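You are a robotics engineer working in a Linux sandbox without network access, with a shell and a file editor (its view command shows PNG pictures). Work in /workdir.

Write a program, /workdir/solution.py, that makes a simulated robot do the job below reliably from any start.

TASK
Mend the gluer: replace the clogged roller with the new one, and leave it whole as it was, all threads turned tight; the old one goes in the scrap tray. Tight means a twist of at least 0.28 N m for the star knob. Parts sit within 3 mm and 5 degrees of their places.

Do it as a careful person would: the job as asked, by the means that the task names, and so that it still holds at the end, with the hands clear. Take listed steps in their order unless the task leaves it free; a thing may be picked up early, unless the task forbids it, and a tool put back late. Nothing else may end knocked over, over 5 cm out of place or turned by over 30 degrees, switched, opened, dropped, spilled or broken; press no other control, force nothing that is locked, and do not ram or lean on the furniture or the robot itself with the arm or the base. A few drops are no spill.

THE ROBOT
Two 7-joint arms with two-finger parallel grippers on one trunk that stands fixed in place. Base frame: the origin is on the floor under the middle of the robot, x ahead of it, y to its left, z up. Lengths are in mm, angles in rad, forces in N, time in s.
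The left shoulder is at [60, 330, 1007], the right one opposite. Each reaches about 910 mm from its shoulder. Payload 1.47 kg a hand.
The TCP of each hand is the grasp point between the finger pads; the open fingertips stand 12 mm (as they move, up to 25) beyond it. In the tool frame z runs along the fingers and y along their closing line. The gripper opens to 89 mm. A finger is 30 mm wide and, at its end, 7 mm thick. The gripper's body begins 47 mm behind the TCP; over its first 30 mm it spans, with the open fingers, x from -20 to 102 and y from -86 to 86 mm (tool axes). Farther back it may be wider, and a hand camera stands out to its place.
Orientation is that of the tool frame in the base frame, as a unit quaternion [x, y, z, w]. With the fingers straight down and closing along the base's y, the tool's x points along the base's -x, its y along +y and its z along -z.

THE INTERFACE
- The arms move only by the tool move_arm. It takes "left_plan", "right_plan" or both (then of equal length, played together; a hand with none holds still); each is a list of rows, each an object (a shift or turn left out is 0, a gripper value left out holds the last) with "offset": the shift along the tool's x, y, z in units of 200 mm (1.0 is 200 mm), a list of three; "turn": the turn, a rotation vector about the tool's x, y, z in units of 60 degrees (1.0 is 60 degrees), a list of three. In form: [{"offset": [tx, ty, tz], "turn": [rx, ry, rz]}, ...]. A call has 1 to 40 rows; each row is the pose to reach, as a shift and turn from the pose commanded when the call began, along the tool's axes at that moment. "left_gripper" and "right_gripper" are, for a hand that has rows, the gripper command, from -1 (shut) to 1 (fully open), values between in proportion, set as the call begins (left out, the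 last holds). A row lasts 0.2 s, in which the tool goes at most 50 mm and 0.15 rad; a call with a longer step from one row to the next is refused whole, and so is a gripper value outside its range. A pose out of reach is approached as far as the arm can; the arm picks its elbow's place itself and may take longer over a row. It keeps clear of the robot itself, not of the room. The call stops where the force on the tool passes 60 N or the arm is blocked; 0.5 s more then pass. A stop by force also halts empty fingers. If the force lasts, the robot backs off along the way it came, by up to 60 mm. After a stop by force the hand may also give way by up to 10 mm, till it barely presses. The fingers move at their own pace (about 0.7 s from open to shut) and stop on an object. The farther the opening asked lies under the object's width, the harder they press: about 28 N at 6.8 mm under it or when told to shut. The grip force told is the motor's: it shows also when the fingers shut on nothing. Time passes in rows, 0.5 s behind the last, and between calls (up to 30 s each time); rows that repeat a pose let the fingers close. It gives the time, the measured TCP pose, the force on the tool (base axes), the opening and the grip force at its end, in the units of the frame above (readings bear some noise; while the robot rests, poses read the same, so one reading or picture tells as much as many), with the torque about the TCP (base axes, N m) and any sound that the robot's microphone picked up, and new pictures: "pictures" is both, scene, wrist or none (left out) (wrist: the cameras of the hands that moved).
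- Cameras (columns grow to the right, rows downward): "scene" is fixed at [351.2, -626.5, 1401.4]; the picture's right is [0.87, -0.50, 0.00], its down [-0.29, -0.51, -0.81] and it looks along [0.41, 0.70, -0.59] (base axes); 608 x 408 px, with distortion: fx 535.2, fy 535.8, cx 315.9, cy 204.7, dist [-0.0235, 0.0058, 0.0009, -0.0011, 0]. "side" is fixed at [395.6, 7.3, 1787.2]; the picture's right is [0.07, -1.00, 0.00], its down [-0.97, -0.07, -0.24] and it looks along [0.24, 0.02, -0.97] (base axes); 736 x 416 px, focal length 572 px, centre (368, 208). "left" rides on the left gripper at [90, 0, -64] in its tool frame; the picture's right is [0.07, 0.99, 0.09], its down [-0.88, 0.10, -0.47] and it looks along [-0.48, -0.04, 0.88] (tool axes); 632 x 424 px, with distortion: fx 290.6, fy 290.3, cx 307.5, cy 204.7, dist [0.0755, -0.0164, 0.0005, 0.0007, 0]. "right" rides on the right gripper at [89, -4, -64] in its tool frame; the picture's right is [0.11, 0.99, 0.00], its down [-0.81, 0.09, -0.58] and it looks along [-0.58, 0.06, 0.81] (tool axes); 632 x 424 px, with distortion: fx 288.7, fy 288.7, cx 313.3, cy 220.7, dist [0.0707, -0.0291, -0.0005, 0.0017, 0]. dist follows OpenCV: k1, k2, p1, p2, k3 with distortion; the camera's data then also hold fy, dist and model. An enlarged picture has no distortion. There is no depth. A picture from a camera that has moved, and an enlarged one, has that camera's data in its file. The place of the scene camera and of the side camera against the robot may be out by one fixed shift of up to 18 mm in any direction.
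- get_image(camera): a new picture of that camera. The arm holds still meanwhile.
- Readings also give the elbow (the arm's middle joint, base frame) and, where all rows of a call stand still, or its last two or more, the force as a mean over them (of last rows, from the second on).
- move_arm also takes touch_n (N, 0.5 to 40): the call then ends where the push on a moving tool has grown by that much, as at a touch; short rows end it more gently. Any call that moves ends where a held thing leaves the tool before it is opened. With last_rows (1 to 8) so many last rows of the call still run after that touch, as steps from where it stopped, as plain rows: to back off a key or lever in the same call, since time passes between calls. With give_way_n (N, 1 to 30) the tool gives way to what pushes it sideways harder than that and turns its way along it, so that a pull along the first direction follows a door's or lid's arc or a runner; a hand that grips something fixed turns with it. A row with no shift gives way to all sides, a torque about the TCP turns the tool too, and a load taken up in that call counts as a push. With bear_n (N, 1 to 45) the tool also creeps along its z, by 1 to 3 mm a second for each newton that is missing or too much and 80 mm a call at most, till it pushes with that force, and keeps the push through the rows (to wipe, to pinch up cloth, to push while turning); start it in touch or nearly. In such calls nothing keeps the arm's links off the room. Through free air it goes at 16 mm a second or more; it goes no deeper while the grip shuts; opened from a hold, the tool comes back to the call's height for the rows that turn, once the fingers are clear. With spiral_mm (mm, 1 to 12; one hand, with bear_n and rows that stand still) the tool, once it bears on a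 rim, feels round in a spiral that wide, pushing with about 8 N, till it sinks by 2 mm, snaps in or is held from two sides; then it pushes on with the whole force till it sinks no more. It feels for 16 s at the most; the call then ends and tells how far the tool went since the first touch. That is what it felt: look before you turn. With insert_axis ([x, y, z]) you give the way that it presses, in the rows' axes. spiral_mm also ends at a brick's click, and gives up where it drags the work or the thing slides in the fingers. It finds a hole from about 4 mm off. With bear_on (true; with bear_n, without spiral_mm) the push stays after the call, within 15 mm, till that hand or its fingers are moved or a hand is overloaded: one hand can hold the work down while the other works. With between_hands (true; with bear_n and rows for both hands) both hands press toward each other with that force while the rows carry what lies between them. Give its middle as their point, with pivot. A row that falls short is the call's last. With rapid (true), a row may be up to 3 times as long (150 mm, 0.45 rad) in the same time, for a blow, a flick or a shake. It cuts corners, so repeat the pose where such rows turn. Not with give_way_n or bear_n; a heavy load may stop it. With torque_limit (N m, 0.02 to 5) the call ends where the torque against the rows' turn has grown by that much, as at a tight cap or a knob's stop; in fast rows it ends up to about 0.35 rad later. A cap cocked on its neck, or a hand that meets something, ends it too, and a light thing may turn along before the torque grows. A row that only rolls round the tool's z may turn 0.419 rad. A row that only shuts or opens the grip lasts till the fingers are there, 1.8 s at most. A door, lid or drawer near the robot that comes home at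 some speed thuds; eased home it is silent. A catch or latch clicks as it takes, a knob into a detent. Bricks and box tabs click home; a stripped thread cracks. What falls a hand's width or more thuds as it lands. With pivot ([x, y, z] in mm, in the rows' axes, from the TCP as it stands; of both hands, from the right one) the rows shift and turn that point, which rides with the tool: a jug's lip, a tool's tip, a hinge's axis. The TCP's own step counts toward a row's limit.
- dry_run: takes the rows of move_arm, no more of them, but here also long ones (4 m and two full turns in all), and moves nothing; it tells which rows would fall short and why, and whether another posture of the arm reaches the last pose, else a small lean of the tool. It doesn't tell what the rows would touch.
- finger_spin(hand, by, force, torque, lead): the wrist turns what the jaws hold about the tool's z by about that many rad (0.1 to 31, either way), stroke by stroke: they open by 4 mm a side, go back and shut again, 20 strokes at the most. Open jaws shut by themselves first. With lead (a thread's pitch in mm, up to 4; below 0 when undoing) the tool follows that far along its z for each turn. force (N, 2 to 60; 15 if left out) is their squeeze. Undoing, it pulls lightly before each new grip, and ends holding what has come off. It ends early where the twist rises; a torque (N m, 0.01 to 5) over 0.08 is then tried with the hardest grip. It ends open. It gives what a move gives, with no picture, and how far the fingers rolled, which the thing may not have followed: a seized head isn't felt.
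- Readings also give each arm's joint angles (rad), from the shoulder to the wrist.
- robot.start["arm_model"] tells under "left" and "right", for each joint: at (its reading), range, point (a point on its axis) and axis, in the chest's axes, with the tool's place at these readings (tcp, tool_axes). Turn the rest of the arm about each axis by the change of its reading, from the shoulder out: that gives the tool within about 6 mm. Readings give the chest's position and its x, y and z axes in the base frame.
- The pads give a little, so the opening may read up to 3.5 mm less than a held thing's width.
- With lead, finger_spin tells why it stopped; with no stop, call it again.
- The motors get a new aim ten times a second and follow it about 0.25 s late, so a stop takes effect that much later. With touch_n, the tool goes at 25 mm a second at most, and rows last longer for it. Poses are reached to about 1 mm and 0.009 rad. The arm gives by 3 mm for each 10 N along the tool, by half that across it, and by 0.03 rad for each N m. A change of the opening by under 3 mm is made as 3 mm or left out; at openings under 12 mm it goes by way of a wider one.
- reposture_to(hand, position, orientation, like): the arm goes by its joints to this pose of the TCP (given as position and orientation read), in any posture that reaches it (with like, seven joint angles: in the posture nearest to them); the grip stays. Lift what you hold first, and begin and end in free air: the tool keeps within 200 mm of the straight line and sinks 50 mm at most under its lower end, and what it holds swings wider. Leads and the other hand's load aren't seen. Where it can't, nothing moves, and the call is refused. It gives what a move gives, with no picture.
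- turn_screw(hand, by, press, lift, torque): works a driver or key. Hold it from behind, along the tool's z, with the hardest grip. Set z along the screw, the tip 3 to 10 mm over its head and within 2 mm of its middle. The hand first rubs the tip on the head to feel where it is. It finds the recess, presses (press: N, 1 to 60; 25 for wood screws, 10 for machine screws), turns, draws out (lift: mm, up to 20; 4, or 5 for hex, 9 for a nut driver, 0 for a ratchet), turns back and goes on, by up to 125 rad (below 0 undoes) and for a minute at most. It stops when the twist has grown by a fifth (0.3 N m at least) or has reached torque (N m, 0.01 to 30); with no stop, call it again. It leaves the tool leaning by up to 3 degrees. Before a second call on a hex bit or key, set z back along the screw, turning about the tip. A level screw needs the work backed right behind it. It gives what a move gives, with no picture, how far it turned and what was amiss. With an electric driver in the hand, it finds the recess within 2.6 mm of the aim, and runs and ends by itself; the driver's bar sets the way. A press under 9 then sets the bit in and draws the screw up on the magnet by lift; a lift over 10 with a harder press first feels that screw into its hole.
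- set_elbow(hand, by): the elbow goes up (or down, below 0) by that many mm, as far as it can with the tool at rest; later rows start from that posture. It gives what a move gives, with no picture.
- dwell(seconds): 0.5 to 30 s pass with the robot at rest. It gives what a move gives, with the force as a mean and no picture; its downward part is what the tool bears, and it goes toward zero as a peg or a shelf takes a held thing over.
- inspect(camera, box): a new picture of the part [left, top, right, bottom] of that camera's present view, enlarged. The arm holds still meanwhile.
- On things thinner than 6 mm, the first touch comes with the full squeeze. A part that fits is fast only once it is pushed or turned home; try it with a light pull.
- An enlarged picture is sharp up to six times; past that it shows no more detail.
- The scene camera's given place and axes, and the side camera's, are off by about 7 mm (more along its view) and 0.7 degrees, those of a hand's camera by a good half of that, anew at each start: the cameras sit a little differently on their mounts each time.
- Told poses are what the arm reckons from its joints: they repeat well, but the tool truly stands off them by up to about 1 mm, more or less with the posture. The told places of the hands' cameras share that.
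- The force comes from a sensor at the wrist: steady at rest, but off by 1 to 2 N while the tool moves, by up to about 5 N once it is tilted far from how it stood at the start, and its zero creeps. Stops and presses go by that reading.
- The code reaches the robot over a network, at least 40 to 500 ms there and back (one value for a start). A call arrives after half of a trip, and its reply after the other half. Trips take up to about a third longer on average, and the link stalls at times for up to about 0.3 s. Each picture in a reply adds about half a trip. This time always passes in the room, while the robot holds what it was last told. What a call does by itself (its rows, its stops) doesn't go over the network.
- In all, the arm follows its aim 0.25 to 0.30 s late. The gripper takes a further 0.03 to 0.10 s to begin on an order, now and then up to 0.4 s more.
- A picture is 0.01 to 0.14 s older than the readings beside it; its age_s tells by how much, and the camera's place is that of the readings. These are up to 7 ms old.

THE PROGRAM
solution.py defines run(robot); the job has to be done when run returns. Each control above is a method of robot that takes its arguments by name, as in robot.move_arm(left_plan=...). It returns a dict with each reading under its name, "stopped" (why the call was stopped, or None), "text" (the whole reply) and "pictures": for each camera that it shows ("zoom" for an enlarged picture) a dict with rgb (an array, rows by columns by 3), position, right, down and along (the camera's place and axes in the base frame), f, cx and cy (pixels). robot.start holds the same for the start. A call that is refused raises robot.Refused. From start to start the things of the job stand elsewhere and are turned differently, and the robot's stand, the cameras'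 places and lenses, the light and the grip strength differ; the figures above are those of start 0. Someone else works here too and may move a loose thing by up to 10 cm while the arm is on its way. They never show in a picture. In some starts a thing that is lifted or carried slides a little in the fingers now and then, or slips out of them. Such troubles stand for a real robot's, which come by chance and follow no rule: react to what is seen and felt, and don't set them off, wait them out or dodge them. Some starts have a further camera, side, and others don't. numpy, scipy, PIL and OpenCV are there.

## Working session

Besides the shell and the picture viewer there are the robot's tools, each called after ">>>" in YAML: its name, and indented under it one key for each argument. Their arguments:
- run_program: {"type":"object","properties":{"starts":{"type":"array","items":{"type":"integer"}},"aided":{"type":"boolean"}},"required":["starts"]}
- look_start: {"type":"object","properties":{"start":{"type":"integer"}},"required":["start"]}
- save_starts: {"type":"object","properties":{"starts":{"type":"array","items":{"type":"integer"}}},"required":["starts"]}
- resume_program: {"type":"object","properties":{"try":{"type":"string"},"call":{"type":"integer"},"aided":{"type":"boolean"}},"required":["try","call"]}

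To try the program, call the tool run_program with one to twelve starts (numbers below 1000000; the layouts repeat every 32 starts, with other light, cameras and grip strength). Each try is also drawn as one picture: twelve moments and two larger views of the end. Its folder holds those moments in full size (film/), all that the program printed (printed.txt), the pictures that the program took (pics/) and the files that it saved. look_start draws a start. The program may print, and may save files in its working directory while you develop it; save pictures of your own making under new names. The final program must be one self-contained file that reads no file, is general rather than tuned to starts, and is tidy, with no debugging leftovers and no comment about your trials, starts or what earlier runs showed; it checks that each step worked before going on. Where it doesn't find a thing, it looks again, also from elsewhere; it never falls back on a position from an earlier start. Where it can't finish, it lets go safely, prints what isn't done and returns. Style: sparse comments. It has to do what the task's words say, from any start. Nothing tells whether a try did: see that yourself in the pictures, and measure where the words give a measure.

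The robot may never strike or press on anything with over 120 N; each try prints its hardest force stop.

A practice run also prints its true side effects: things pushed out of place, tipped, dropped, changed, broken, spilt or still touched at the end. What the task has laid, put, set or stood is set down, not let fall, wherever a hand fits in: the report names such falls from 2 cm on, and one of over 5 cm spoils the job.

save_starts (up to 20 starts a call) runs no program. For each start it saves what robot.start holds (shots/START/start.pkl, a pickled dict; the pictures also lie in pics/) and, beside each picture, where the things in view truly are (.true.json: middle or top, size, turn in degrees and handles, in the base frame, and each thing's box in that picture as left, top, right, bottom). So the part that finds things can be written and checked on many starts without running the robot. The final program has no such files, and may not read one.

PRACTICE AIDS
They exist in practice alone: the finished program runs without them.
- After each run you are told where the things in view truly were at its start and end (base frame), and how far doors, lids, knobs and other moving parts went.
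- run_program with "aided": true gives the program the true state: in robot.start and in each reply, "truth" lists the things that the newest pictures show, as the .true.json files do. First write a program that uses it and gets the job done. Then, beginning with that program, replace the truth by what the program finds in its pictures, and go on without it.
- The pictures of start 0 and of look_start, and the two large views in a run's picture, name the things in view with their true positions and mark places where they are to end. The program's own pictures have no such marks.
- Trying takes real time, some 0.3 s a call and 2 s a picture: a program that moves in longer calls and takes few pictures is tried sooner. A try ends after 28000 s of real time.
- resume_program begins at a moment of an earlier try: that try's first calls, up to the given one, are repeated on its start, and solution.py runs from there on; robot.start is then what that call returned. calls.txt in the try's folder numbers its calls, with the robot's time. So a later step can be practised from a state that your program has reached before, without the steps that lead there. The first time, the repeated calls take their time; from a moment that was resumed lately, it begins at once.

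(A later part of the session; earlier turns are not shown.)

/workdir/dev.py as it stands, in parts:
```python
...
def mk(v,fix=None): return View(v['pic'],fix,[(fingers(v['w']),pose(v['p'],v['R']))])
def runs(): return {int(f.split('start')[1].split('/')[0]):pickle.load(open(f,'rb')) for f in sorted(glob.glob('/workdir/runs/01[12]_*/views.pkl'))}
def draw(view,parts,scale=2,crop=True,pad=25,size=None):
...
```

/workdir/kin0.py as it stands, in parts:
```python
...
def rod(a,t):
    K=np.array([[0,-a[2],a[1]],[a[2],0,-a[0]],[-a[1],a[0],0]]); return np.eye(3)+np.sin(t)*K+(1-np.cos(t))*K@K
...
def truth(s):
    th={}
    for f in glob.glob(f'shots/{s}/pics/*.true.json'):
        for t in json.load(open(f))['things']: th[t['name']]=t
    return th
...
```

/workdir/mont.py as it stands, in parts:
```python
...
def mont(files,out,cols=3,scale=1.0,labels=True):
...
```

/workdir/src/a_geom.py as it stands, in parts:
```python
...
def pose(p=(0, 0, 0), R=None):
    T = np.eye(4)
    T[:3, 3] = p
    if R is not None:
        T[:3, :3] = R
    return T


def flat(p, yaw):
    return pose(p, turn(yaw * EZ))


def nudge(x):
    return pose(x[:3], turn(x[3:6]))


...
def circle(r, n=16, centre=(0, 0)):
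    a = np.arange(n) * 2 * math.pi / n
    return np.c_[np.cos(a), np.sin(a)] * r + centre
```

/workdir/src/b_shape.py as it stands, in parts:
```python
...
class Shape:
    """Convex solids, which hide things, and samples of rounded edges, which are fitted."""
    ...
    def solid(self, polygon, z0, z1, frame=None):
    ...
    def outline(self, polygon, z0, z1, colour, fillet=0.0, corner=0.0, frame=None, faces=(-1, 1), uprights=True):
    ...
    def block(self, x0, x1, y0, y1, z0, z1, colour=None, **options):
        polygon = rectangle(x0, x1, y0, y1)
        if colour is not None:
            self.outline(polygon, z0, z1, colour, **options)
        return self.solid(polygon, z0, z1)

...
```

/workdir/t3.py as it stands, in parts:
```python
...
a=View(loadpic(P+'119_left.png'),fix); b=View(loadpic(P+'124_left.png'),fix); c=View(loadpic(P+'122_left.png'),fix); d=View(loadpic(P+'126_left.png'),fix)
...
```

```bash
cd /workdir && cat lib0.py exh.py ex7.py kin0.py vis0.py mont.py; ls runs; ls shots/0 shots/0/pics
```

```text
import math, pickle
import numpy as np, cv2
from scipy.spatial.transform import Rotation as Rot
np.set_printoptions(precision=2,suppress=True,linewidth=200)
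def unit(v):
    v=np.asarray(v,float); return v/np.linalg.norm(v)
def rz(a): return Rot.from_euler('z',a,degrees=True).as_matrix()
def ry(a): return Rot.from_euler('y',a,degrees=True).as_matrix()
def rx(a): return Rot.from_euler('x',a,degrees=True).as_matrix()
DOWN=np.diag([-1.,1.,-1.])
def down(yaw): return rz(yaw)@DOWN

class Arm:
    def __init__(s,robot,side):
        s.robot=robot; s.side=side; s.take(robot.start); s.sync()
    def sync(s): s.cp=s.p.copy(); s.cR=s.R.copy()
    def take(s,r):
        s.r=r; h=s.side
        s.p=np.array(r[h+'_position'],float); s.R=Rot.from_quat(r[h+'_orientation']).as_matrix()
        s.width=r[h+'_width']; s.f=np.array(r.get(h+'_mean force',r[h+'_ft_force'])); s.tq=np.array(r[h+'_wrist_torque']); s.q=np.array(r[h+'_joint angles'])
        return r
    def rows(s,p,R,step=40,turn=0.12,hold=0):
        d=s.cR.T@(np.asarray(p,float)-s.cp); w=Rot.from_matrix(s.cR.T@R).as_rotvec()
        n=max(1,math.ceil(np.linalg.norm(d)/step),math.ceil(np.linalg.norm(w)/turn))
        rows=[{'offset':list(d*k/n/200),'turn':list(w*k/n/(math.pi/3))} for k in range(1,n+1)]
        return rows+[rows[-1]]*hold
    def go(s,p=None,R=None,grip=None,step=40,turn=0.12,hold=0,quiet=False,**kw):
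        p=s.cp if p is None else np.array(p,float); R=s.cR if R is None else R
        if grip is not None: kw[s.side+'_gripper']=float(np.clip(grip/88.8*2-1,-1,1))
        rows=s.rows(p,R,step,turn,hold)
        r=s.take(s.robot.move_arm(**{s.side+'_plan':rows[:40]},**kw))
        extra=[l for l in r['text'].split('\n') if not l.startswith(('left_','right_','chest','time','left joints','right joints'))]
        if not quiet or extra: print(s.side[0],np.round(p,1),'->',s.p,'re %.3f'%np.linalg.norm(Rot.from_matrix(s.R.T@R).as_rotvec()),'w',s.width,r[s.side+'_grasp_force'],'f',s.f,'tq',s.tq,'q7',s.q[6],*extra)
        s.cp=p.copy(); s.cR=R.copy()
        if r['stopped'] or 'bear_n' in kw or 'give_way_n' in kw or np.linalg.norm(s.p-p)>12 : s.sync()
        return r
def tr(robot,cam='side',names=('star knob','bearing yoke','clogged roller','roller')):
    r=robot.get_image(camera=cam)
    T={t['name']:t for t in r['truth']}
    print('   T',*[(n,T[n]['centre'],T[n]['yaw'],T[n]['tilt']) for n in names if n in T])
    return T
def short(r,h='left'): return ' / '.join(l for l in r['text'].split('\n') if not l.startswith(('right_' if h=='left' else 'left_','chest',h+'_elbow',h+'_orient')))
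def yawof(R): return math.degrees(math.atan2(-R[1,0],-R[0,0]))
def wrist(side,p,R):
    S=np.array([60,330 if side=='left' else -330,1007.]); d=S-(p-247*R[:,2]); h=d@R[:,2]
    return math.hypot(math.sqrt(d@d-h*h)-76,h)
def lean(az,a): return Rot.from_rotvec(np.radians(a)*np.array([math.sin(math.radians(az)),-math.cos(math.radians(az)),0])).as_matrix()
def viewpose(side,c,yaw,dist,extra=0,daz=0):
    az=math.degrees(math.atan2(c[1]-(330 if side=='left' else -330),c[0]-60))
    for a in range(0,50,2):
        R=lean(az,a)@down(yaw); p=c-dist*R[:,2]
        if wrist(side,p,R)<620: break
    R=lean(az+daz,extra)@R
    return c-dist*R[:,2],R
V=[]
def snap(robot,A,tag):
    r=A.go(quiet=True,pictures='wrist')
    V.append(dict(tag=tag,side=A.side,pic=r['pictures'][A.side],p=A.p,R=A.R,w=A.width,truth=r['truth']))
def run(robot):
    T={t['name']:t for t in robot.start['truth']}
    L=Arm(robot,'left'); R=Arm(robot,'right')
    for A,sg in((L,1),(R,-1)):
        r=A.take(robot.reposture_to(hand=A.side,position=[500,sg*250,1030],orientation=list(Rot.from_matrix(down(sg*10)).as_quat()),like=[0.2,0.1,0,1.7,0,1.5,-2.7])); A.sync()
        snap(robot,A,'survey')
    c=np.array(T['bearing yoke']['centre'],float)
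    for A,sg in((L,1),(R,-1)):
        az=math.degrees(math.atan2(c[1]-sg*330,c[0]-60))
        for rel,dist,extra,daz in((30,130,25,0),(100,110,0,0),(170,140,15,-90*sg),(240,120,0,0),(310,120,15,90*sg)):
            p,Q=viewpose(A.side,c,az+sg*rel,dist,extra,daz); A.go(p,Q,quiet=True); snap(robot,A,'cal')
        for rel in (200,90): A.go([500,sg*300,1000],down(az+sg*rel),quiet=True,turn=.14)
        t=np.array(T['cem scrap']['top'] if sg>0 else T['roller']['centre'],float)
        az=math.degrees(math.atan2(t[1]-sg*330,t[0]-60))
        for rel in (40,130):
            p,Q=viewpose(A.side,t,az+sg*rel,190 if sg>0 else 140); A.go(p,Q,quiet=True); snap(robot,A,'tray' if sg>0 else 'roller')
        for rel in (130,40):
            t=np.array([600,sg*600,c[2]-82]);p,Q=viewpose(A.side,t,sg*rel,230); A.go(p,Q,quiet=True); snap(robot,A,'park')
    pickle.dump(V,open('views.pkl','wb'))
import numpy as np,pickle,json,glob
from scipy.spatial.transform import Rotation as Rot
from lib0 import *
def rod(a,t):
    K=np.array([[0,-a[2],a[1]],[a[2],0,-a[0]],[-a[1],a[0],0]]); return np.eye(3)+np.sin(t)*K+(1-np.cos(t))*K@K
class Kin:
    def __init__(s,start,side):
        m=start['arm_model'][side]; s.at=np.array(m['at']); s.rng=np.array(m['range']); c=np.array(start['chest position'])
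        s.pt=np.array(m['point'])+c; s.ax=np.array([unit(a) for a in m['axis']]); s.tcp=np.array(m['tcp'])+c; s.R=np.array(m['tool_axes']).T
    def fk(s,q):
        R=np.eye(3);t=np.zeros(3);P=[];A=[]
        for p,a,d in zip(s.pt,s.ax,q-s.at):
            P.append(R@p+t);A.append(R@a);r=rod(a,d);t=t+R@(p-r@p);R=R@r
        return R@s.tcp+t,R@s.R,np.array(P),np.array(A)
def truth(s):
    th={}
    for f in glob.glob(f'shots/{s}/pics/*.true.json'):
        for t in json.load(open(f))['things']: th[t['name']]=t
    return th
if __name__=='__main__':
    np.set_printoptions(precision=3,suppress=True)
    st=pickle.load(open('shots/0/start.pkl','rb'))
    for side in('left','right'):
        k=Kin(st,side); p,R,P,A=k.fk(np.zeros(7)); print(side,p,R,P,A,sep='\n')
    k=Kin(st,'right'); print(k.fk(np.array([-0.576,1.491,1.801,1.253,-1.567,1.813,-1.761]))[:2])
    for s in range(32):
        T=truth(s); o=[]
        for n in('star knob','clogged roller','roller','cem scrap'):
            c=np.array(T[n].get('centre',T[n].get('top')),float)
            for sh in([60,330,1007],[60,-330,1007]):
                d=c+[0,0,247]-sh; o.append(np.hypot(np.hypot(d[0],d[1])-76,d[2]))
        print(s,' | '.join('%4.0f %4.0f'%(o[i],o[i+1]) for i in range(0,8,2)))
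import numpy as np,cv2,json
def loadpic(f):
    p={k:(np.array(v,float) if isinstance(v,list) else v) for k,v in json.load(open(f[:-4]+'.json')).items()}
    p['rgb']=cv2.imread(f)[:,:,::-1].copy(); return p
def project(p,X):
    d=np.asarray(X,float)-p['position']; z=d@p['along']; z=np.where(z<1,1e-3,z); x=d@p['right']/z; y=d@p['down']/z
    if 'dist' in p:
        k1,k2,p1,p2,k3=p['dist']; r=np.minimum(x*x+y*y,2.5); g=1+k1*r+k2*r*r+k3*r**3
        x,y=x*g+2*p1*x*y+p2*(r+2*x*x),y*g+p1*(r+2*y*y)+2*p2*x*y
    return np.stack([p['cx']+p['f']*x,p['cy']+p.get('fy',p['f'])*y],-1)
def ortho(p,o,G,xr,yr,z,res):
    xs=np.arange(xr[1],xr[0],-res); ys=np.arange(yr[1],yr[0],-res)
    X=np.stack([*np.meshgrid(xs,ys,indexing='ij'),np.full((len(xs),len(ys)),z)],-1)@G.T+o
    uv=project(p,X).astype(np.float32)
    return cv2.remap(p['rgb'],uv[...,0],uv[...,1],cv2.INTER_LINEAR)
import sys,cv2,numpy as np
def mont(files,out,cols=3,scale=1.0,labels=True):
    ims=[cv2.imread(f) if isinstance(f,str) else f for f in files]
    ims=[cv2.resize(i,None,fx=scale,fy=scale,interpolation=cv2.INTER_AREA if scale<1 else cv2.INTER_CUBIC) for i in ims]
    h=max(i.shape[0] for i in ims);w=max(i.shape[1] for i in ims)
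    rows=(len(ims)+cols-1)//cols
    M=np.zeros((rows*h,cols*w,3),np.uint8)
    for k,i in enumerate(ims):
        i=i.copy()
        if labels and isinstance(files[k],str): cv2.putText(i,files[k][-30:],(3,14),0,0.45,(0,255,255),1)
        M[k//cols*h:k//cols*h+i.shape[0],k%cols*w:k%cols*w+i.shape[1]]=i
    cv2.imwrite(out,M)
if __name__=='__main__':
    mont(sys.argv[4:],sys.argv[1],int(sys.argv[2]),float(sys.argv[3]))
003_start0
004_start0
005_start0
006_start0
007_start0
008_start0
009_start22
011_start0
012_start13
012_start17
012_start22
012_start25
012_start28
012_start31
012_start6
shots/0:
pics
start.pkl

shots/0/pics:
000_left.json
000_left.png
000_left.true.json
000_right.json
000_right.png
000_right.true.json
000_scene.json
000_scene.png
000_scene.true.json
000_side.json
000_side.png
000_side.true.json
```

View /workdir/start0/pics/000_scene.png

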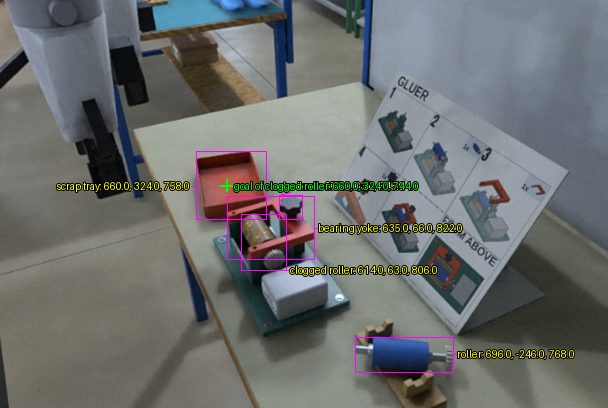

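```bash
cd /workdir && cat t3.py t4.py; cat > t5.py <<'E'
from dev import *
Rn=runs()
V=Rn[0]
print([(v['tag'],v['side']) for v in V])
mont([v['pic']['rgb'][:,:,::-1].copy() for v in V if v['tag']!='cal']+[v['pic']['rgb'][:,:,::-1].copy() for v in V if v['tag']=='cal'][:2],'v/a.png',3,0.9)
print(V[0]['truth'])
E
python3 t5.py
```

```text
from dev import *
C=pickle.load(open('cal.pkl','rb')); G,fix=C[0,'left']
P='runs/008_start0/pics/'
a=View(loadpic(P+'119_left.png'),fix); b=View(loadpic(P+'124_left.png'),fix); c=View(loadpic(P+'122_left.png'),fix); d=View(loadpic(P+'126_left.png'),fix)
def tri(obs):
    from scipy.optimize import least_squares
    r=least_squares(lambda X:np.concatenate([v.project(apply(G,X))-uv for v,uv in obs]),[0,0,-40]); return r.x,np.abs(r.fun).max().round(1)
mont([orthog(a,G,(-80,70),(-90,70),-8,.26),orthog(b,G,(-80,70),(-90,70),-8,.26),orthog(c,G,(-80,70),(-90,70),-8,.26)],'v/a.png',3)
mont([orthog(b,G,(-120,80),(-200,120),-72,.4),orthog(d,G,(-120,80),(-200,120),-72,.4)],'v/b.png',2)
from dev import *
C=pickle.load(open('cal.pkl','rb')); D=runs()
V=D[0]; T=truth(0); fix=C[0,'right'][1]
rv=[mk(v,fix) for v in V if v['tag']=='roller']
Rr=flat(T['roller']['centre'],T['roller']['yaw']+90); Cr=flat((689,-246,740),-95+90)
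rv.append(View(loadpic('runs/003_start0/pics/029_right.png'),fix))
G,fl=C[0,'left']
kv=[mk(v,fl) for v in V if v['tag']=='cal' and v['side']=='left']
K=G@flat((42,0,37),-36)
mont([orthog(rv[1],Rr,(-40,40),(-85,85),0,.2),orthog(rv[2],Rr,(-40,40),(-85,85),0,.2),orthog(rv[0],Cr,(-40,40),(-85,85),36,.2),orthog(rv[1],Cr,(-40,40),(-85,85),36,.2)],'v/a.png',2)
mont([orthog(v,K,(-30,30),(-30,30),0,.15,5) for v in kv[1:]],'v/b.png',4)
[('survey', 'left'), ('survey', 'right'), ('cal', 'left'), ('cal', 'left'), ('cal', 'left'), ('cal', 'left'), ('cal', 'left'), ('tray', 'left'), ('tray', 'left'), ('park', 'left'), ('park', 'left'), ('cal', 'right'), ('cal', 'right'), ('cal', 'right'), ('cal', 'right'), ('cal', 'right'), ('roller', 'right'), ('roller', 'right'), ('park', 'right'), ('park', 'right')]
[{'name': 'roller', 'centre': [696.0, -246.0, 768.0], 'size': [142.0, 42.0, 42.0], 'yaw': -38.0, 'tilt': 15, 'foot_top_z': [743.0, 794.0]}, {'name': 'bearing yoke', 'centre': [635.0, 66.0, 822.0], 'size': [124.0, 118.0, 16.0], 'yaw': -94.0, 'tilt': 0, 'foot_top_z': [814.0, 830.0]}, {'name': 'star knob', 'centre': [677.0, 63.0, 845.0], 'size': [44.0, 39.0, 28.0], 'yaw': -130.0, 'tilt': 0, 'foot_top_z': [831.0, 859.0]}, {'name': 'clogged roller', 'centre': [614.0, 63.0, 806.0], 'size': [142.0, 42.0, 42.0], 'yaw': -94.0, 'tilt': 0, 'foot_top_z': [785.0, 827.0]}, {'name': 'cem scrap', 'top': [660.0, 324.0, 744.0], 'size': [194.0, 124.0], 'yaw': -105.0}, {'name': 'scrap tray', 'centre': [660.0, 324.0, 758.0], 'size': [200.0, 130.0, 35.0], 'yaw': -105.0, 'tilt': 0, 'foot_top_z': [740.0, 775.0]}]
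```

View /workdir/v/a.png

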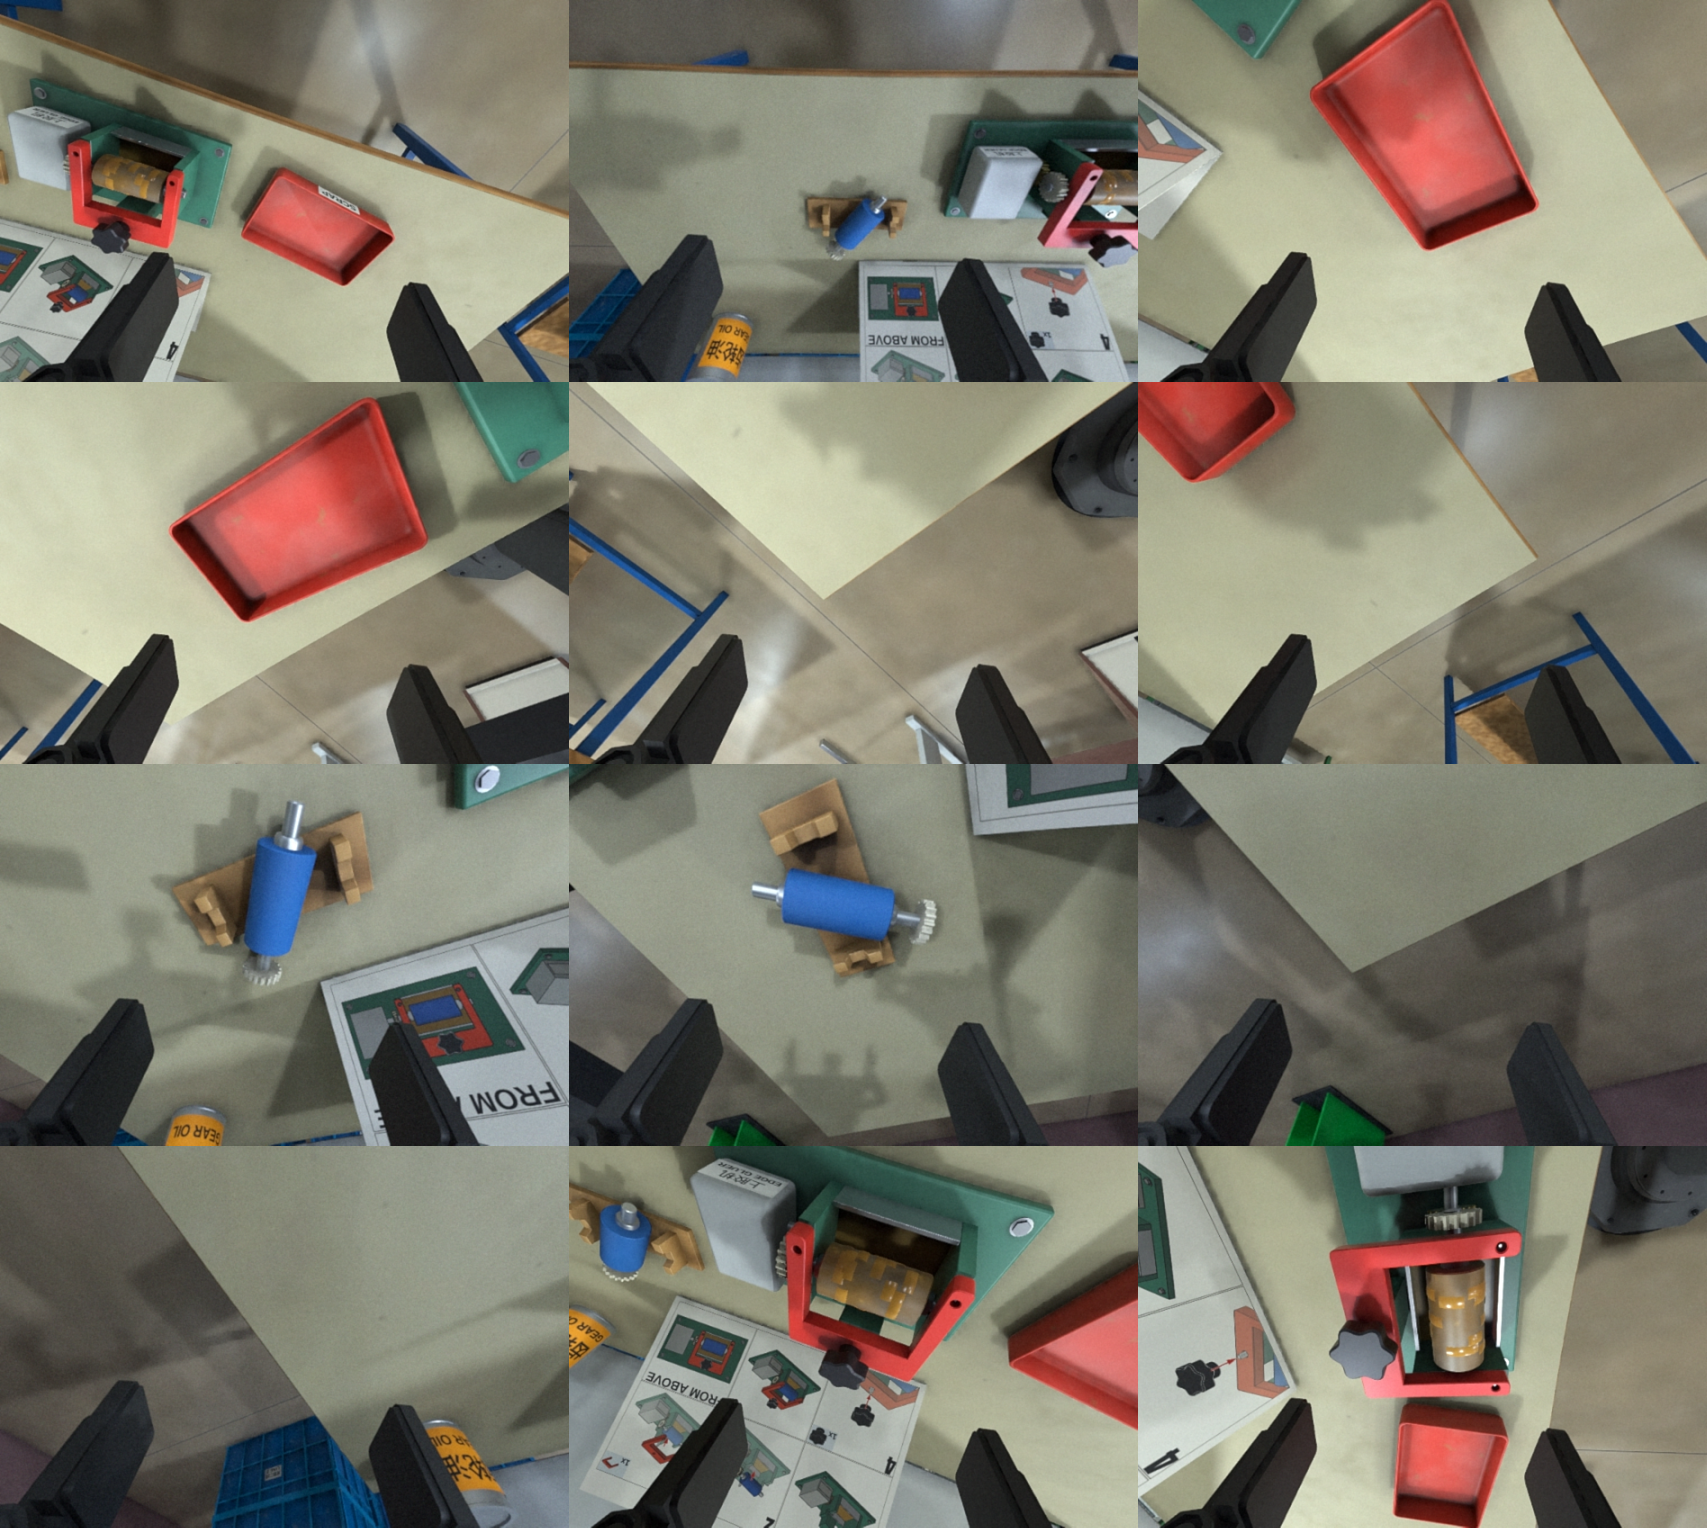

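```bash
cd /workdir && python3 t4.py
```

```text
(no output)
```

View /workdir/v/b.png

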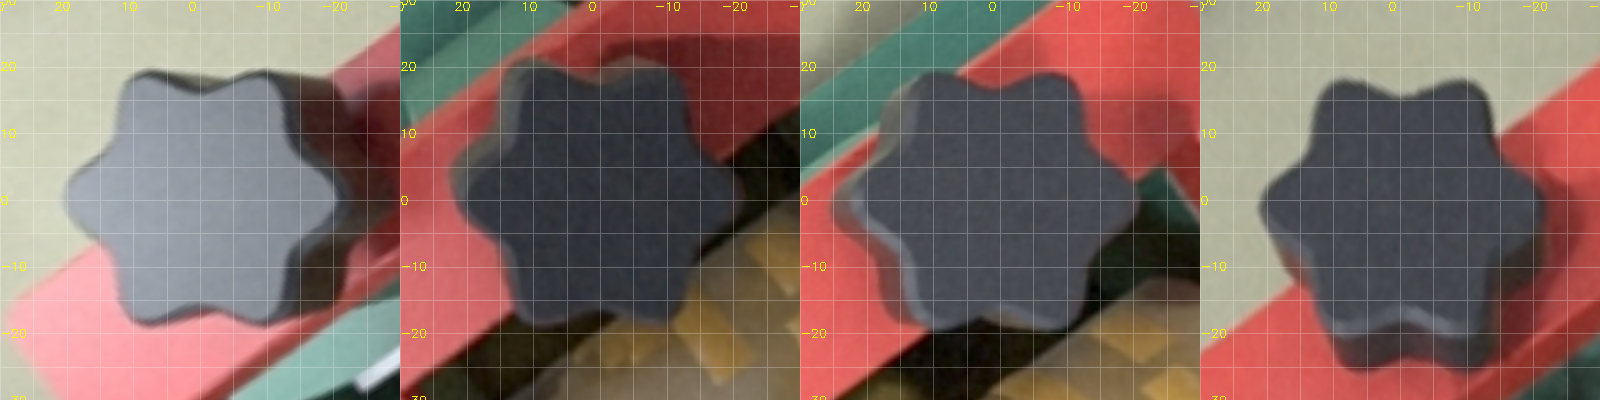

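```bash
cd /workdir && cat > t6.py <<'E'
from dev import *
from scipy.optimize import minimize
C=pickle.load(open('cal.pkl','rb')); D=runs()
def knob(a=19.6,b=2.4,c=0,z0=-4,z1=14,f=1.5,hub=10):
    t=np.arange(48)*math.pi/24; r=a+b*np.cos(6*t)+c*np.cos(12*t)
    s=Shape().outline(np.c_[r*np.cos(t),r*np.sin(t)],z0,z1,ANY,f).rod(17,z0,z1).rod(hub,-14,z0,ANY,faces=(-1,))
    for k in range(3): s.solid([(21.5,0),(17,5),(-17,5),(-21.5,0),(-17,-5),(17,-5)],z0,z1,flat((0,0,0),60*k))
    return s
data=[]
for (s,side),(G,fix) in C.items():
    vs=[mk(v,fix) for v in D[s] if v['tag']=='cal' and v['side']==side]
    k=truth(s)['star knob']; y=truth(s)['bearing yoke']
    K=G@flat((42,0,k['centre'][2]-y['centre'][2]),k['yaw']-y['yaw']-90)
    data.append((vs,K,s,side))
def ev(p,show=False):
    sh=knob(*p); out=[]
    for vs,K,s,side in data:
        x,share=fit(vs,lambda x:[(sh,K@flat(x[:3],x[3]))],[3,3,3,10],reaches=(4,3,2.5))
        out.append([*x,share])
    out=np.array(out)
    if show: print(out)
    return out.mean(0),out.std(0)
p0=np.array([19.6,2.4,0,-4,14,1.5,10])
print(ev(p0,True))
for i,ds in enumerate([(-.5,.5),(-.4,.4),(-.3,.3),(-2,2,4,6),(-1,1),(-1,1),(-2,2)]):
    for d in ds:
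        p=p0.copy(); p[i]+=d; print(i,d,*ev(p))
sh=knob(*p0)
mont([draw(v,[(sh,data[0][1])],8,pad=12,size=400) for v in data[0][0]],'v/a.png',5)
E
python3 t6.py
```

```text
[[ 0.1   0.12 -0.36  0.1   0.74]
 [ 0.15 -0.02 -0.37 -0.34  0.73]
 [ 0.1  -0.02 -1.05 -0.19  0.72]
 [ 0.1   0.04 -1.26  0.12  0.7 ]
 [ 0.19 -0.08 -0.67 -0.09  0.73]
 [ 0.07 -0.02 -0.36  0.    0.72]
 [ 0.12  0.09 -0.62 -0.05  0.76]
 [ 0.    0.03 -0.54  0.08  0.75]
 [ 0.    0.17 -0.25 -0.01  0.73]
 [-0.08 -0.04 -0.59 -0.14  0.68]
 [ 0.05 -0.06 -0.53  0.23  0.73]
 [ 0.03 -0.05 -0.49 -0.08  0.75]
 [-0.16  0.08 -0.7  -0.17  0.76]
 [ 0.06  0.14 -0.6  -0.03  0.76]
 [-0.15  0.03 -0.55  0.03  0.75]
 [-0.18  0.06 -0.75  0.04  0.77]]
(array([ 0.02,  0.03, -0.61, -0.03,  0.74]), array([0.11, 0.07, 0.25, 0.13, 0.02]))
0 -0.5 [ 0.03  0.03 -0.48 -0.01  0.76] [0.12 0.09 0.29 0.2  0.03]
0 0.5 [ 0.04  0.02 -0.75 -0.01  0.67] [0.1  0.1  0.31 0.15 0.03]
1 -0.4 [ 0.02  0.07 -0.72  0.1   0.69] [0.12 0.11 0.32 0.2  0.03]
1 0.4 [ 0.04  0.03 -0.34 -0.08  0.72] [0.11 0.12 0.34 0.23 0.04]
2 -0.3 [ 0.04  0.01 -0.64  0.05  0.72] [0.11 0.11 0.21 0.21 0.03]
2 0.3 [ 0.03  0.06 -0.48 -0.03  0.72] [0.11 0.1  0.33 0.21 0.03]
3 -2 [ 0.02  0.02 -0.66 -0.04  0.7 ] [0.1  0.07 0.25 0.14 0.02]
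3 2 [ 0.02  0.05 -0.45 -0.01  0.79] [0.11 0.07 0.3  0.11 0.04]
3 4 [ 0.02  0.04 -0.78 -0.05  0.86] [0.1  0.06 0.23 0.11 0.04]
3 6 [ 0.01  0.03 -1.16  0.04  0.78] [0.1  0.07 0.25 0.21 0.04]
4 -1 [ 0.02  0.03  0.49 -0.02  0.73] [0.11 0.08 0.28 0.13 0.04]
4 1 [ 0.02  0.03 -1.49 -0.02  0.73] [0.11 0.07 0.27 0.14 0.03]
5 -1 [ 0.01  0.04 -1.24 -0.03  0.71] [0.1  0.06 0.27 0.13 0.03]
5 1 [ 0.03  0.03  0.09 -0.    0.76] [0.11 0.08 0.28 0.12 0.03]
6 -2 [ 0.02  0.03 -0.52 -0.01  0.72] [0.11 0.07 0.24 0.14 0.03]
6 2 [ 0.02  0.04 -0.27  0.03  0.74] [0.11 0.07 0.22 0.16 0.04]
```

View /workdir/v/a.png

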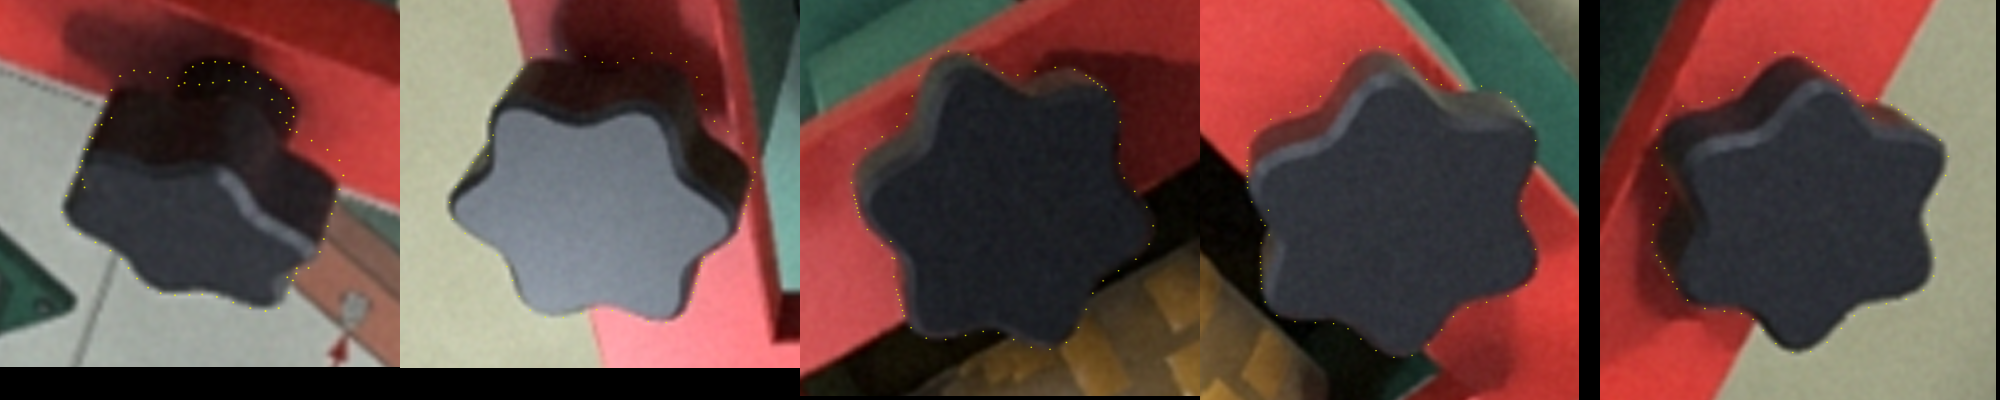

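```bash
cd /workdir && cat > t6b.py <<'E'
exec(open('t6.py').read().split('p0=np')[0])
data=data[::2]
p=np.array([19.4,2.5,0,0,14,2.5,11]); best=ev(p)[0][4]
for it in range(2):
  for i,d in ((0,.25),(1,.2),(2,.2),(3,.7),(5,.6),(6,1)):
    for s in (-1,1):
        q=p.copy(); q[i]+=s*d; m=ev(q)[0]
        if m[4]>best: best=m[4]; p=q; print(p,m); break
print(p,ev(p))
E
python3 t6b.py
cat > t7.py <<'E'
from dev import *
C=pickle.load(open('cal.pkl','rb')); D=runs()
def roller(r=21,h=38,f=1,ce=46,cr=10,sr=6,se=66,g0=-76,g1=-67,gr=19,colour=BLUE):
    A=ALONG_Y
    return Shape().rod(r,-h,h,colour,A,f).rod(cr,h,ce,ANY,A,faces=(1,)).rod(cr,-ce,-h,ANY,A,faces=(-1,)).rod(sr,ce,se,ANY,A,faces=(1,)).rod(sr,g1,-ce,ANY,A,faces=()).rod(gr,g0,g1,ANY,A)
data=[]
for s in D:
    vs=[mk(v,C[s,'right'][1]) for v in D[s] if v['tag']=='roller']
    k=truth(s)['roller']; T=flat(k['centre'],k['yaw']+90)@pose((0,5,0))
    data.append((vs,T))
def place(sh,T): return lambda x:[(sh,T@nudge([*x[:4],0,x[4]]))]
def ev(p,show=False):
    sh=roller(*p); out=[]
    for vs,T in data:
        x,share=fit(vs,place(sh,T),[5,5,5,3,5],reaches=(6,4,3,2.5))
        out.append([*x,share])
    out=np.array(out)
    if show: print(out)
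    return out.mean(0),out.std(0),out
p=np.array([21,38,1,46,10,6,66,-76,-67,19.]); best=ev(p,True)[0][-1]
for it in range(3):
  for i,d in ((0,.4),(1,.6),(2,.7),(3,.8),(4,.6),(6,1),(7,1),(8,1),(9,.7)):
    for s in (-1,1):
        q=p.copy(); q[i]+=s*d; m=ev(q)[0]
        if m[-1]>best: best=m[-1]; p=q; print(p,m); break
o=ev(p,True)[2]; sh=roller(*p)
mont([draw(v,place(sh,T)(x),6,pad=12,size=500) for (vs,T),x in list(zip(data,o))[:4] for v in vs],'v/a.png',4)
E
python3 t7.py
```

```text
[19.65  2.5   0.    0.   14.    2.5  11.  ] [ 0.02  0.02 -0.43 -0.04  0.86]
[19.65  2.3   0.    0.   14.    2.5  11.  ] [ 0.01  0.02 -0.45  0.    0.87]
[19.65  2.3   0.   -0.7  14.    2.5  11.  ] [ 0.02  0.03 -0.33 -0.03  0.89]
[19.65  2.3   0.   -0.7  14.    1.9  11.  ] [ 0.02  0.04 -0.43 -0.05  0.9 ]
[19.65  2.3   0.   -0.7  14.    1.9  11.  ] (array([ 0.02,  0.04, -0.43, -0.05,  0.9 ]), array([0.11, 0.08, 0.27, 0.1 , 0.02]))
[[-0.75 -1.69  0.13  0.59 -0.23  0.64]
 [ 0.04 -0.47 -0.23  0.08 -0.    0.61]
 [ 1.12  1.09  1.31 -0.64 -0.5   0.63]
 [ 0.39  1.29  0.66  0.55 -0.62  0.52]
 [ 0.29 -1.77  0.07  0.3   0.14  0.65]
 [-0.05  0.83  0.28  0.17 -0.47  0.61]
 [ 0.14 -0.46  0.73 -0.24 -0.35  0.59]
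 [-0.67  0.91  1.06 -0.51 -0.08  0.65]]
[ 21.4  38.    1.   46.   10.    6.   66.  -76.  -67.   19. ] [ 0.08  0.23  0.17  0.43 -0.26  0.63]
[ 21.4  38.6   1.   46.   10.    6.   66.  -76.  -67.   19. ] [ 0.13  0.21  0.07  0.04 -0.25  0.65]
[ 21.4  38.6   0.3  46.   10.    6.   66.  -76.  -67.   19. ] [ 0.15  0.25 -0.04 -0.02 -0.27  0.66]
[ 21.4  38.6   0.3  46.8  10.    6.   66.  -76.  -67.   19. ] [ 0.17  0.28 -0.08 -0.01 -0.28  0.66]
[ 21.4  38.6   0.3  46.8  10.    6.   66.  -75.  -67.   19. ] [ 0.18  0.37 -0.16  0.14 -0.27  0.68]
[ 21.4  38.6   0.3  46.8  10.    6.   66.  -75.  -67.   18.3] [ 0.19  0.48 -0.13  0.01 -0.31  0.7 ]
[ 21.4  39.2   0.3  46.8  10.    6.   66.  -75.  -67.   18.3] [ 0.21  0.6  -0.23  0.   -0.26  0.75]
[ 21.4  39.2  -0.4  46.8  10.    6.   66.  -75.  -67.   18.3] [ 0.22  0.63 -0.4   0.02 -0.25  0.76]
[ 21.4  39.2  -0.4  46.   10.    6.   66.  -75.  -67.   18.3] [ 0.21  0.61 -0.38  0.05 -0.26  0.77]
[ 21.4  39.2  -0.4  46.   10.    6.   66.  -74.  -67.   18.3] [ 0.17  0.39 -0.25  0.18 -0.15  0.8 ]
[ 21.4  39.2  -0.4  46.   10.    6.   66.  -74.  -66.   18.3] [ 0.16  0.32 -0.12  0.04 -0.23  0.81]
[ 21.4  39.8  -0.4  46.   10.    6.   66.  -74.  -66.   18.3] [ 0.2   0.36 -0.38 -0.11 -0.17  0.82]
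[ 21.4  39.8   0.3  46.   10.    6.   66.  -74.  -66.   18.3] [ 0.18  0.35 -0.19 -0.08 -0.19  0.84]
[[-0.74 -0.14  0.04  0.37 -0.    0.79]
 [ 0.03  1.34 -0.32 -0.17  0.07  0.78]
 [ 1.74  0.24 -0.56 -0.82 -0.57  0.87]
 [ 0.23  0.24  0.19 -0.46 -0.27  0.8 ]
 [ 0.1  -0.05 -0.29  0.53  0.01  0.87]
 [-0.05  1.08  0.19  0.21 -0.52  0.88]
 [ 0.24  0.04  0.11  0.2  -0.19  0.9 ]
 [-0.08  0.02 -0.87 -0.45 -0.01  0.86]]
```

View /workdir/v/a.png

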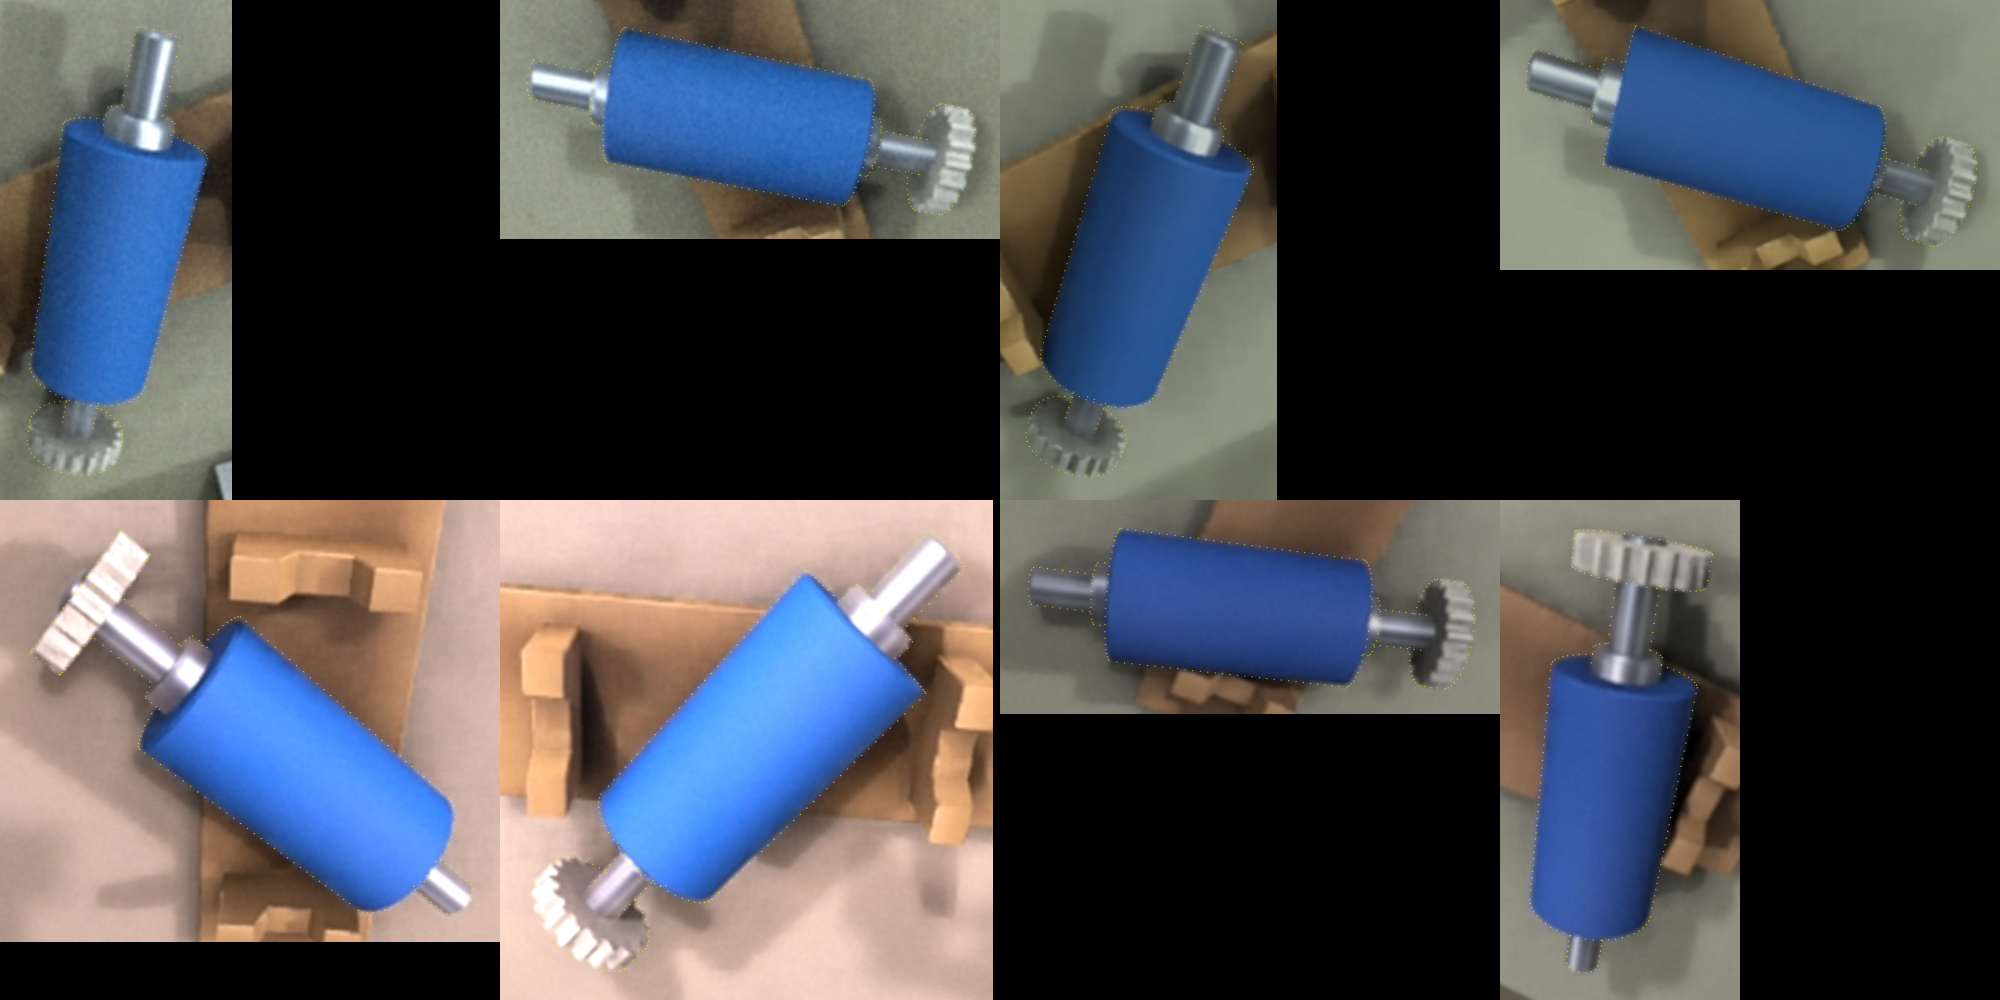

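```bash
cd /workdir && cat > src/c_models.py <<'E'
# ---------------------------------------------------------------- the gluer's parts

# The gluer's frame has its origin in the middle of the yoke, x toward the knob and y away from the motor.
BENCH = -82
STUD = vec(42, 0, 0)
KNOB_SEAT = pose(STUD + 22 * EZ)
ROLLER_SEAT = pose((-21, 0, -16))
PITCH = 1.25
YOKE_PLAN = [(-59, -62), (59, -62), (59, 62), (-59, 62), (-59, 48), (25, 48), (25, -48), (-59, -48)]


def yoke_shape():
    shape = Shape().outline(YOKE_PLAN, -8, 8, RED, 1, 4)
    return shape.block(25, 58, -61, 61, -8, 8).block(-58, 58, 48, 62, -8, 8).block(-58, 58, -62, -48, -8, 8)


def knob_shape():
    star = circle(1, 48) * (19.65 + 2.3 * np.cos(np.arange(48) * math.pi / 4))[:, None]
    shape = Shape().outline(star, -0.5, 13.7, ANY, 2).rod(17, 0, 13.5).rod(11, -14, 0, ANY, faces=(-1,))
    for yaw in (0, 60, 120):
        shape.solid([(21.5, 0), (17, 5), (-17, 5), (-21.5, 0), (-17, -5), (17, -5)], 0, 13.5, flat((0, 0, 0), yaw))
    return shape


def roller_shape(colour):
    """The axis runs along y, with the gear at -y."""
    shape = Shape().rod(21.2, -40, 40, colour, ALONG_Y, 0.5).rod(18.2, -74, -66, ANY, ALONG_Y)
    for r, y0, y1, faces in ((9.5, 40, 46, (1,)), (9.5, -46, -40, (-1,)), (6, 46, 66, (1,)), (6, -66, -46, ())):
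        shape.rod(r, y0, y1, ANY, ALONG_Y, faces=faces)
    return shape
E
cat > t8.py <<'E'
from dev import *
C=pickle.load(open('cal.pkl','rb')); D=runs()
Y=yoke_shape(); RO=roller_shape(ANY)
occ=Shape().block(-61,19,48,60,-70,-8).block(-61,19,-60,-48,-70,-8).block(25,58,-19,19,-70,-8).block(-52,42,-160,-94,-70,-22).block(-60,19,-48,48,-70,-30).rod(23,8,40,frame=pose((42,0,0)))
def base(x0=-82,x1=74,y0=-164,y1=98,z1=-70,f=1,c=4): return Shape().block(x0,x1,y0,y1,-82,z1,GREEN,fillet=f,corner=c)
data=[([mk(v,fix) for v in D[s] if v['tag']=='cal' and v['side']==side],G) for (s,side),(G,fix) in C.items()]
def ev(p,show=False,data=data[::3]):
    sh=base(*p); out=[]
    for vs,G in data:
        x,share=fit(vs,lambda x:[(sh,G@flat(x[:3],x[3]))],[3,3,3,3],reaches=(6,4,2.5),others=[(occ,G),(Y,G),(RO,G@ROLLER_SEAT)])
        out.append([*x,share])
    out=np.array(out)
    if show: print(out)
    return out.mean(0),out.std(0),out
p=np.array([-82,74,-164,98,-70,1,4.]); best=ev(p,True)[0][-1]
for it in range(3):
  for i,d in ((0,1),(1,1),(2,1),(3,1),(4,1),(6,2)):
    for s in (-1,1):
        q=p.copy(); q[i]+=s*d; m=ev(q)[0]
        if m[-1]>best: best=m[-1]; p=q; print(p,m); break
m,sd,o=ev(p,True,data); print(m,sd); sh=base(*p)
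mont([draw(v,[(sh,data[0][1]@flat(o[0][:3],o[0][3])),(occ,data[0][1]),(Y,data[0][1])],3,pad=12,size=660) for v in data[0][0]],'v/a.png',3)
E
python3 t8.py
```

```text
[[-0.6   1.28 -0.08 -0.07  0.97]
 [-0.69  1.99 -1.45 -0.13  0.89]
 [-0.35  1.37  0.25 -0.03  0.95]
 [-0.47  1.42 -0.83  0.07  0.93]
 [-0.37  1.42  0.14 -0.02  0.95]
 [-0.62  1.68 -1.44 -0.01  0.97]]
[ -82.   73. -164.   98.  -70.    1.    4.] [-0.04  1.11 -0.75 -0.02  0.94]
[ -82.   73. -164.   98.  -71.    1.    4.] [-0.06  1.11  0.08 -0.01  0.96]
[ -82.   73. -164.   98.  -71.    1.    6.] [-0.06  1.12  0.08 -0.01  0.96]
[ -82.   73. -165.   98.  -71.    1.    6.] [-0.07  1.17 -0.03 -0.01  0.97]
[ -82.   73. -165.   98.  -72.    1.    6.] [-0.08  1.17  0.77 -0.    0.97]
[ -82.   73. -165.   98.  -72.    1.    8.] [-0.08  1.17  0.77 -0.    0.97]
[ -82.   73. -165.   98.  -72.    1.   10.] [-0.08  1.17  0.78 -0.    0.98]
[[-0.21  0.97  1.05  0.02  0.99]
 [ 0.06  1.09  0.34 -0.07  0.96]
 [-0.15  1.07  0.96  0.05  0.99]
 [-0.2   1.61  0.56 -0.06  0.92]
 [-0.1   1.08  0.5  -0.    0.99]
 [ 0.03  1.16  1.26  0.02  0.98]
 [-0.    1.06  1.02 -0.02  0.99]
 [-0.14  1.44  0.81 -0.    0.97]
 [-0.04  1.33  0.67  0.02  0.95]
 [ 0.04  1.03  0.8   0.05  0.97]
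 [ 0.08  1.06  0.52 -0.01  0.97]
 [-0.23  1.52  1.2  -0.02  0.87]
 [-0.01  1.05  0.96  0.01  0.99]
 [-0.19  1.38  1.02 -0.    0.99]
 [-0.07  1.19  1.17  0.03  0.98]
 [-0.11  1.28  0.25 -0.    0.99]]
[-0.08  1.21  0.82  0.    0.97] [0.1  0.19 0.3  0.03 0.03]
```

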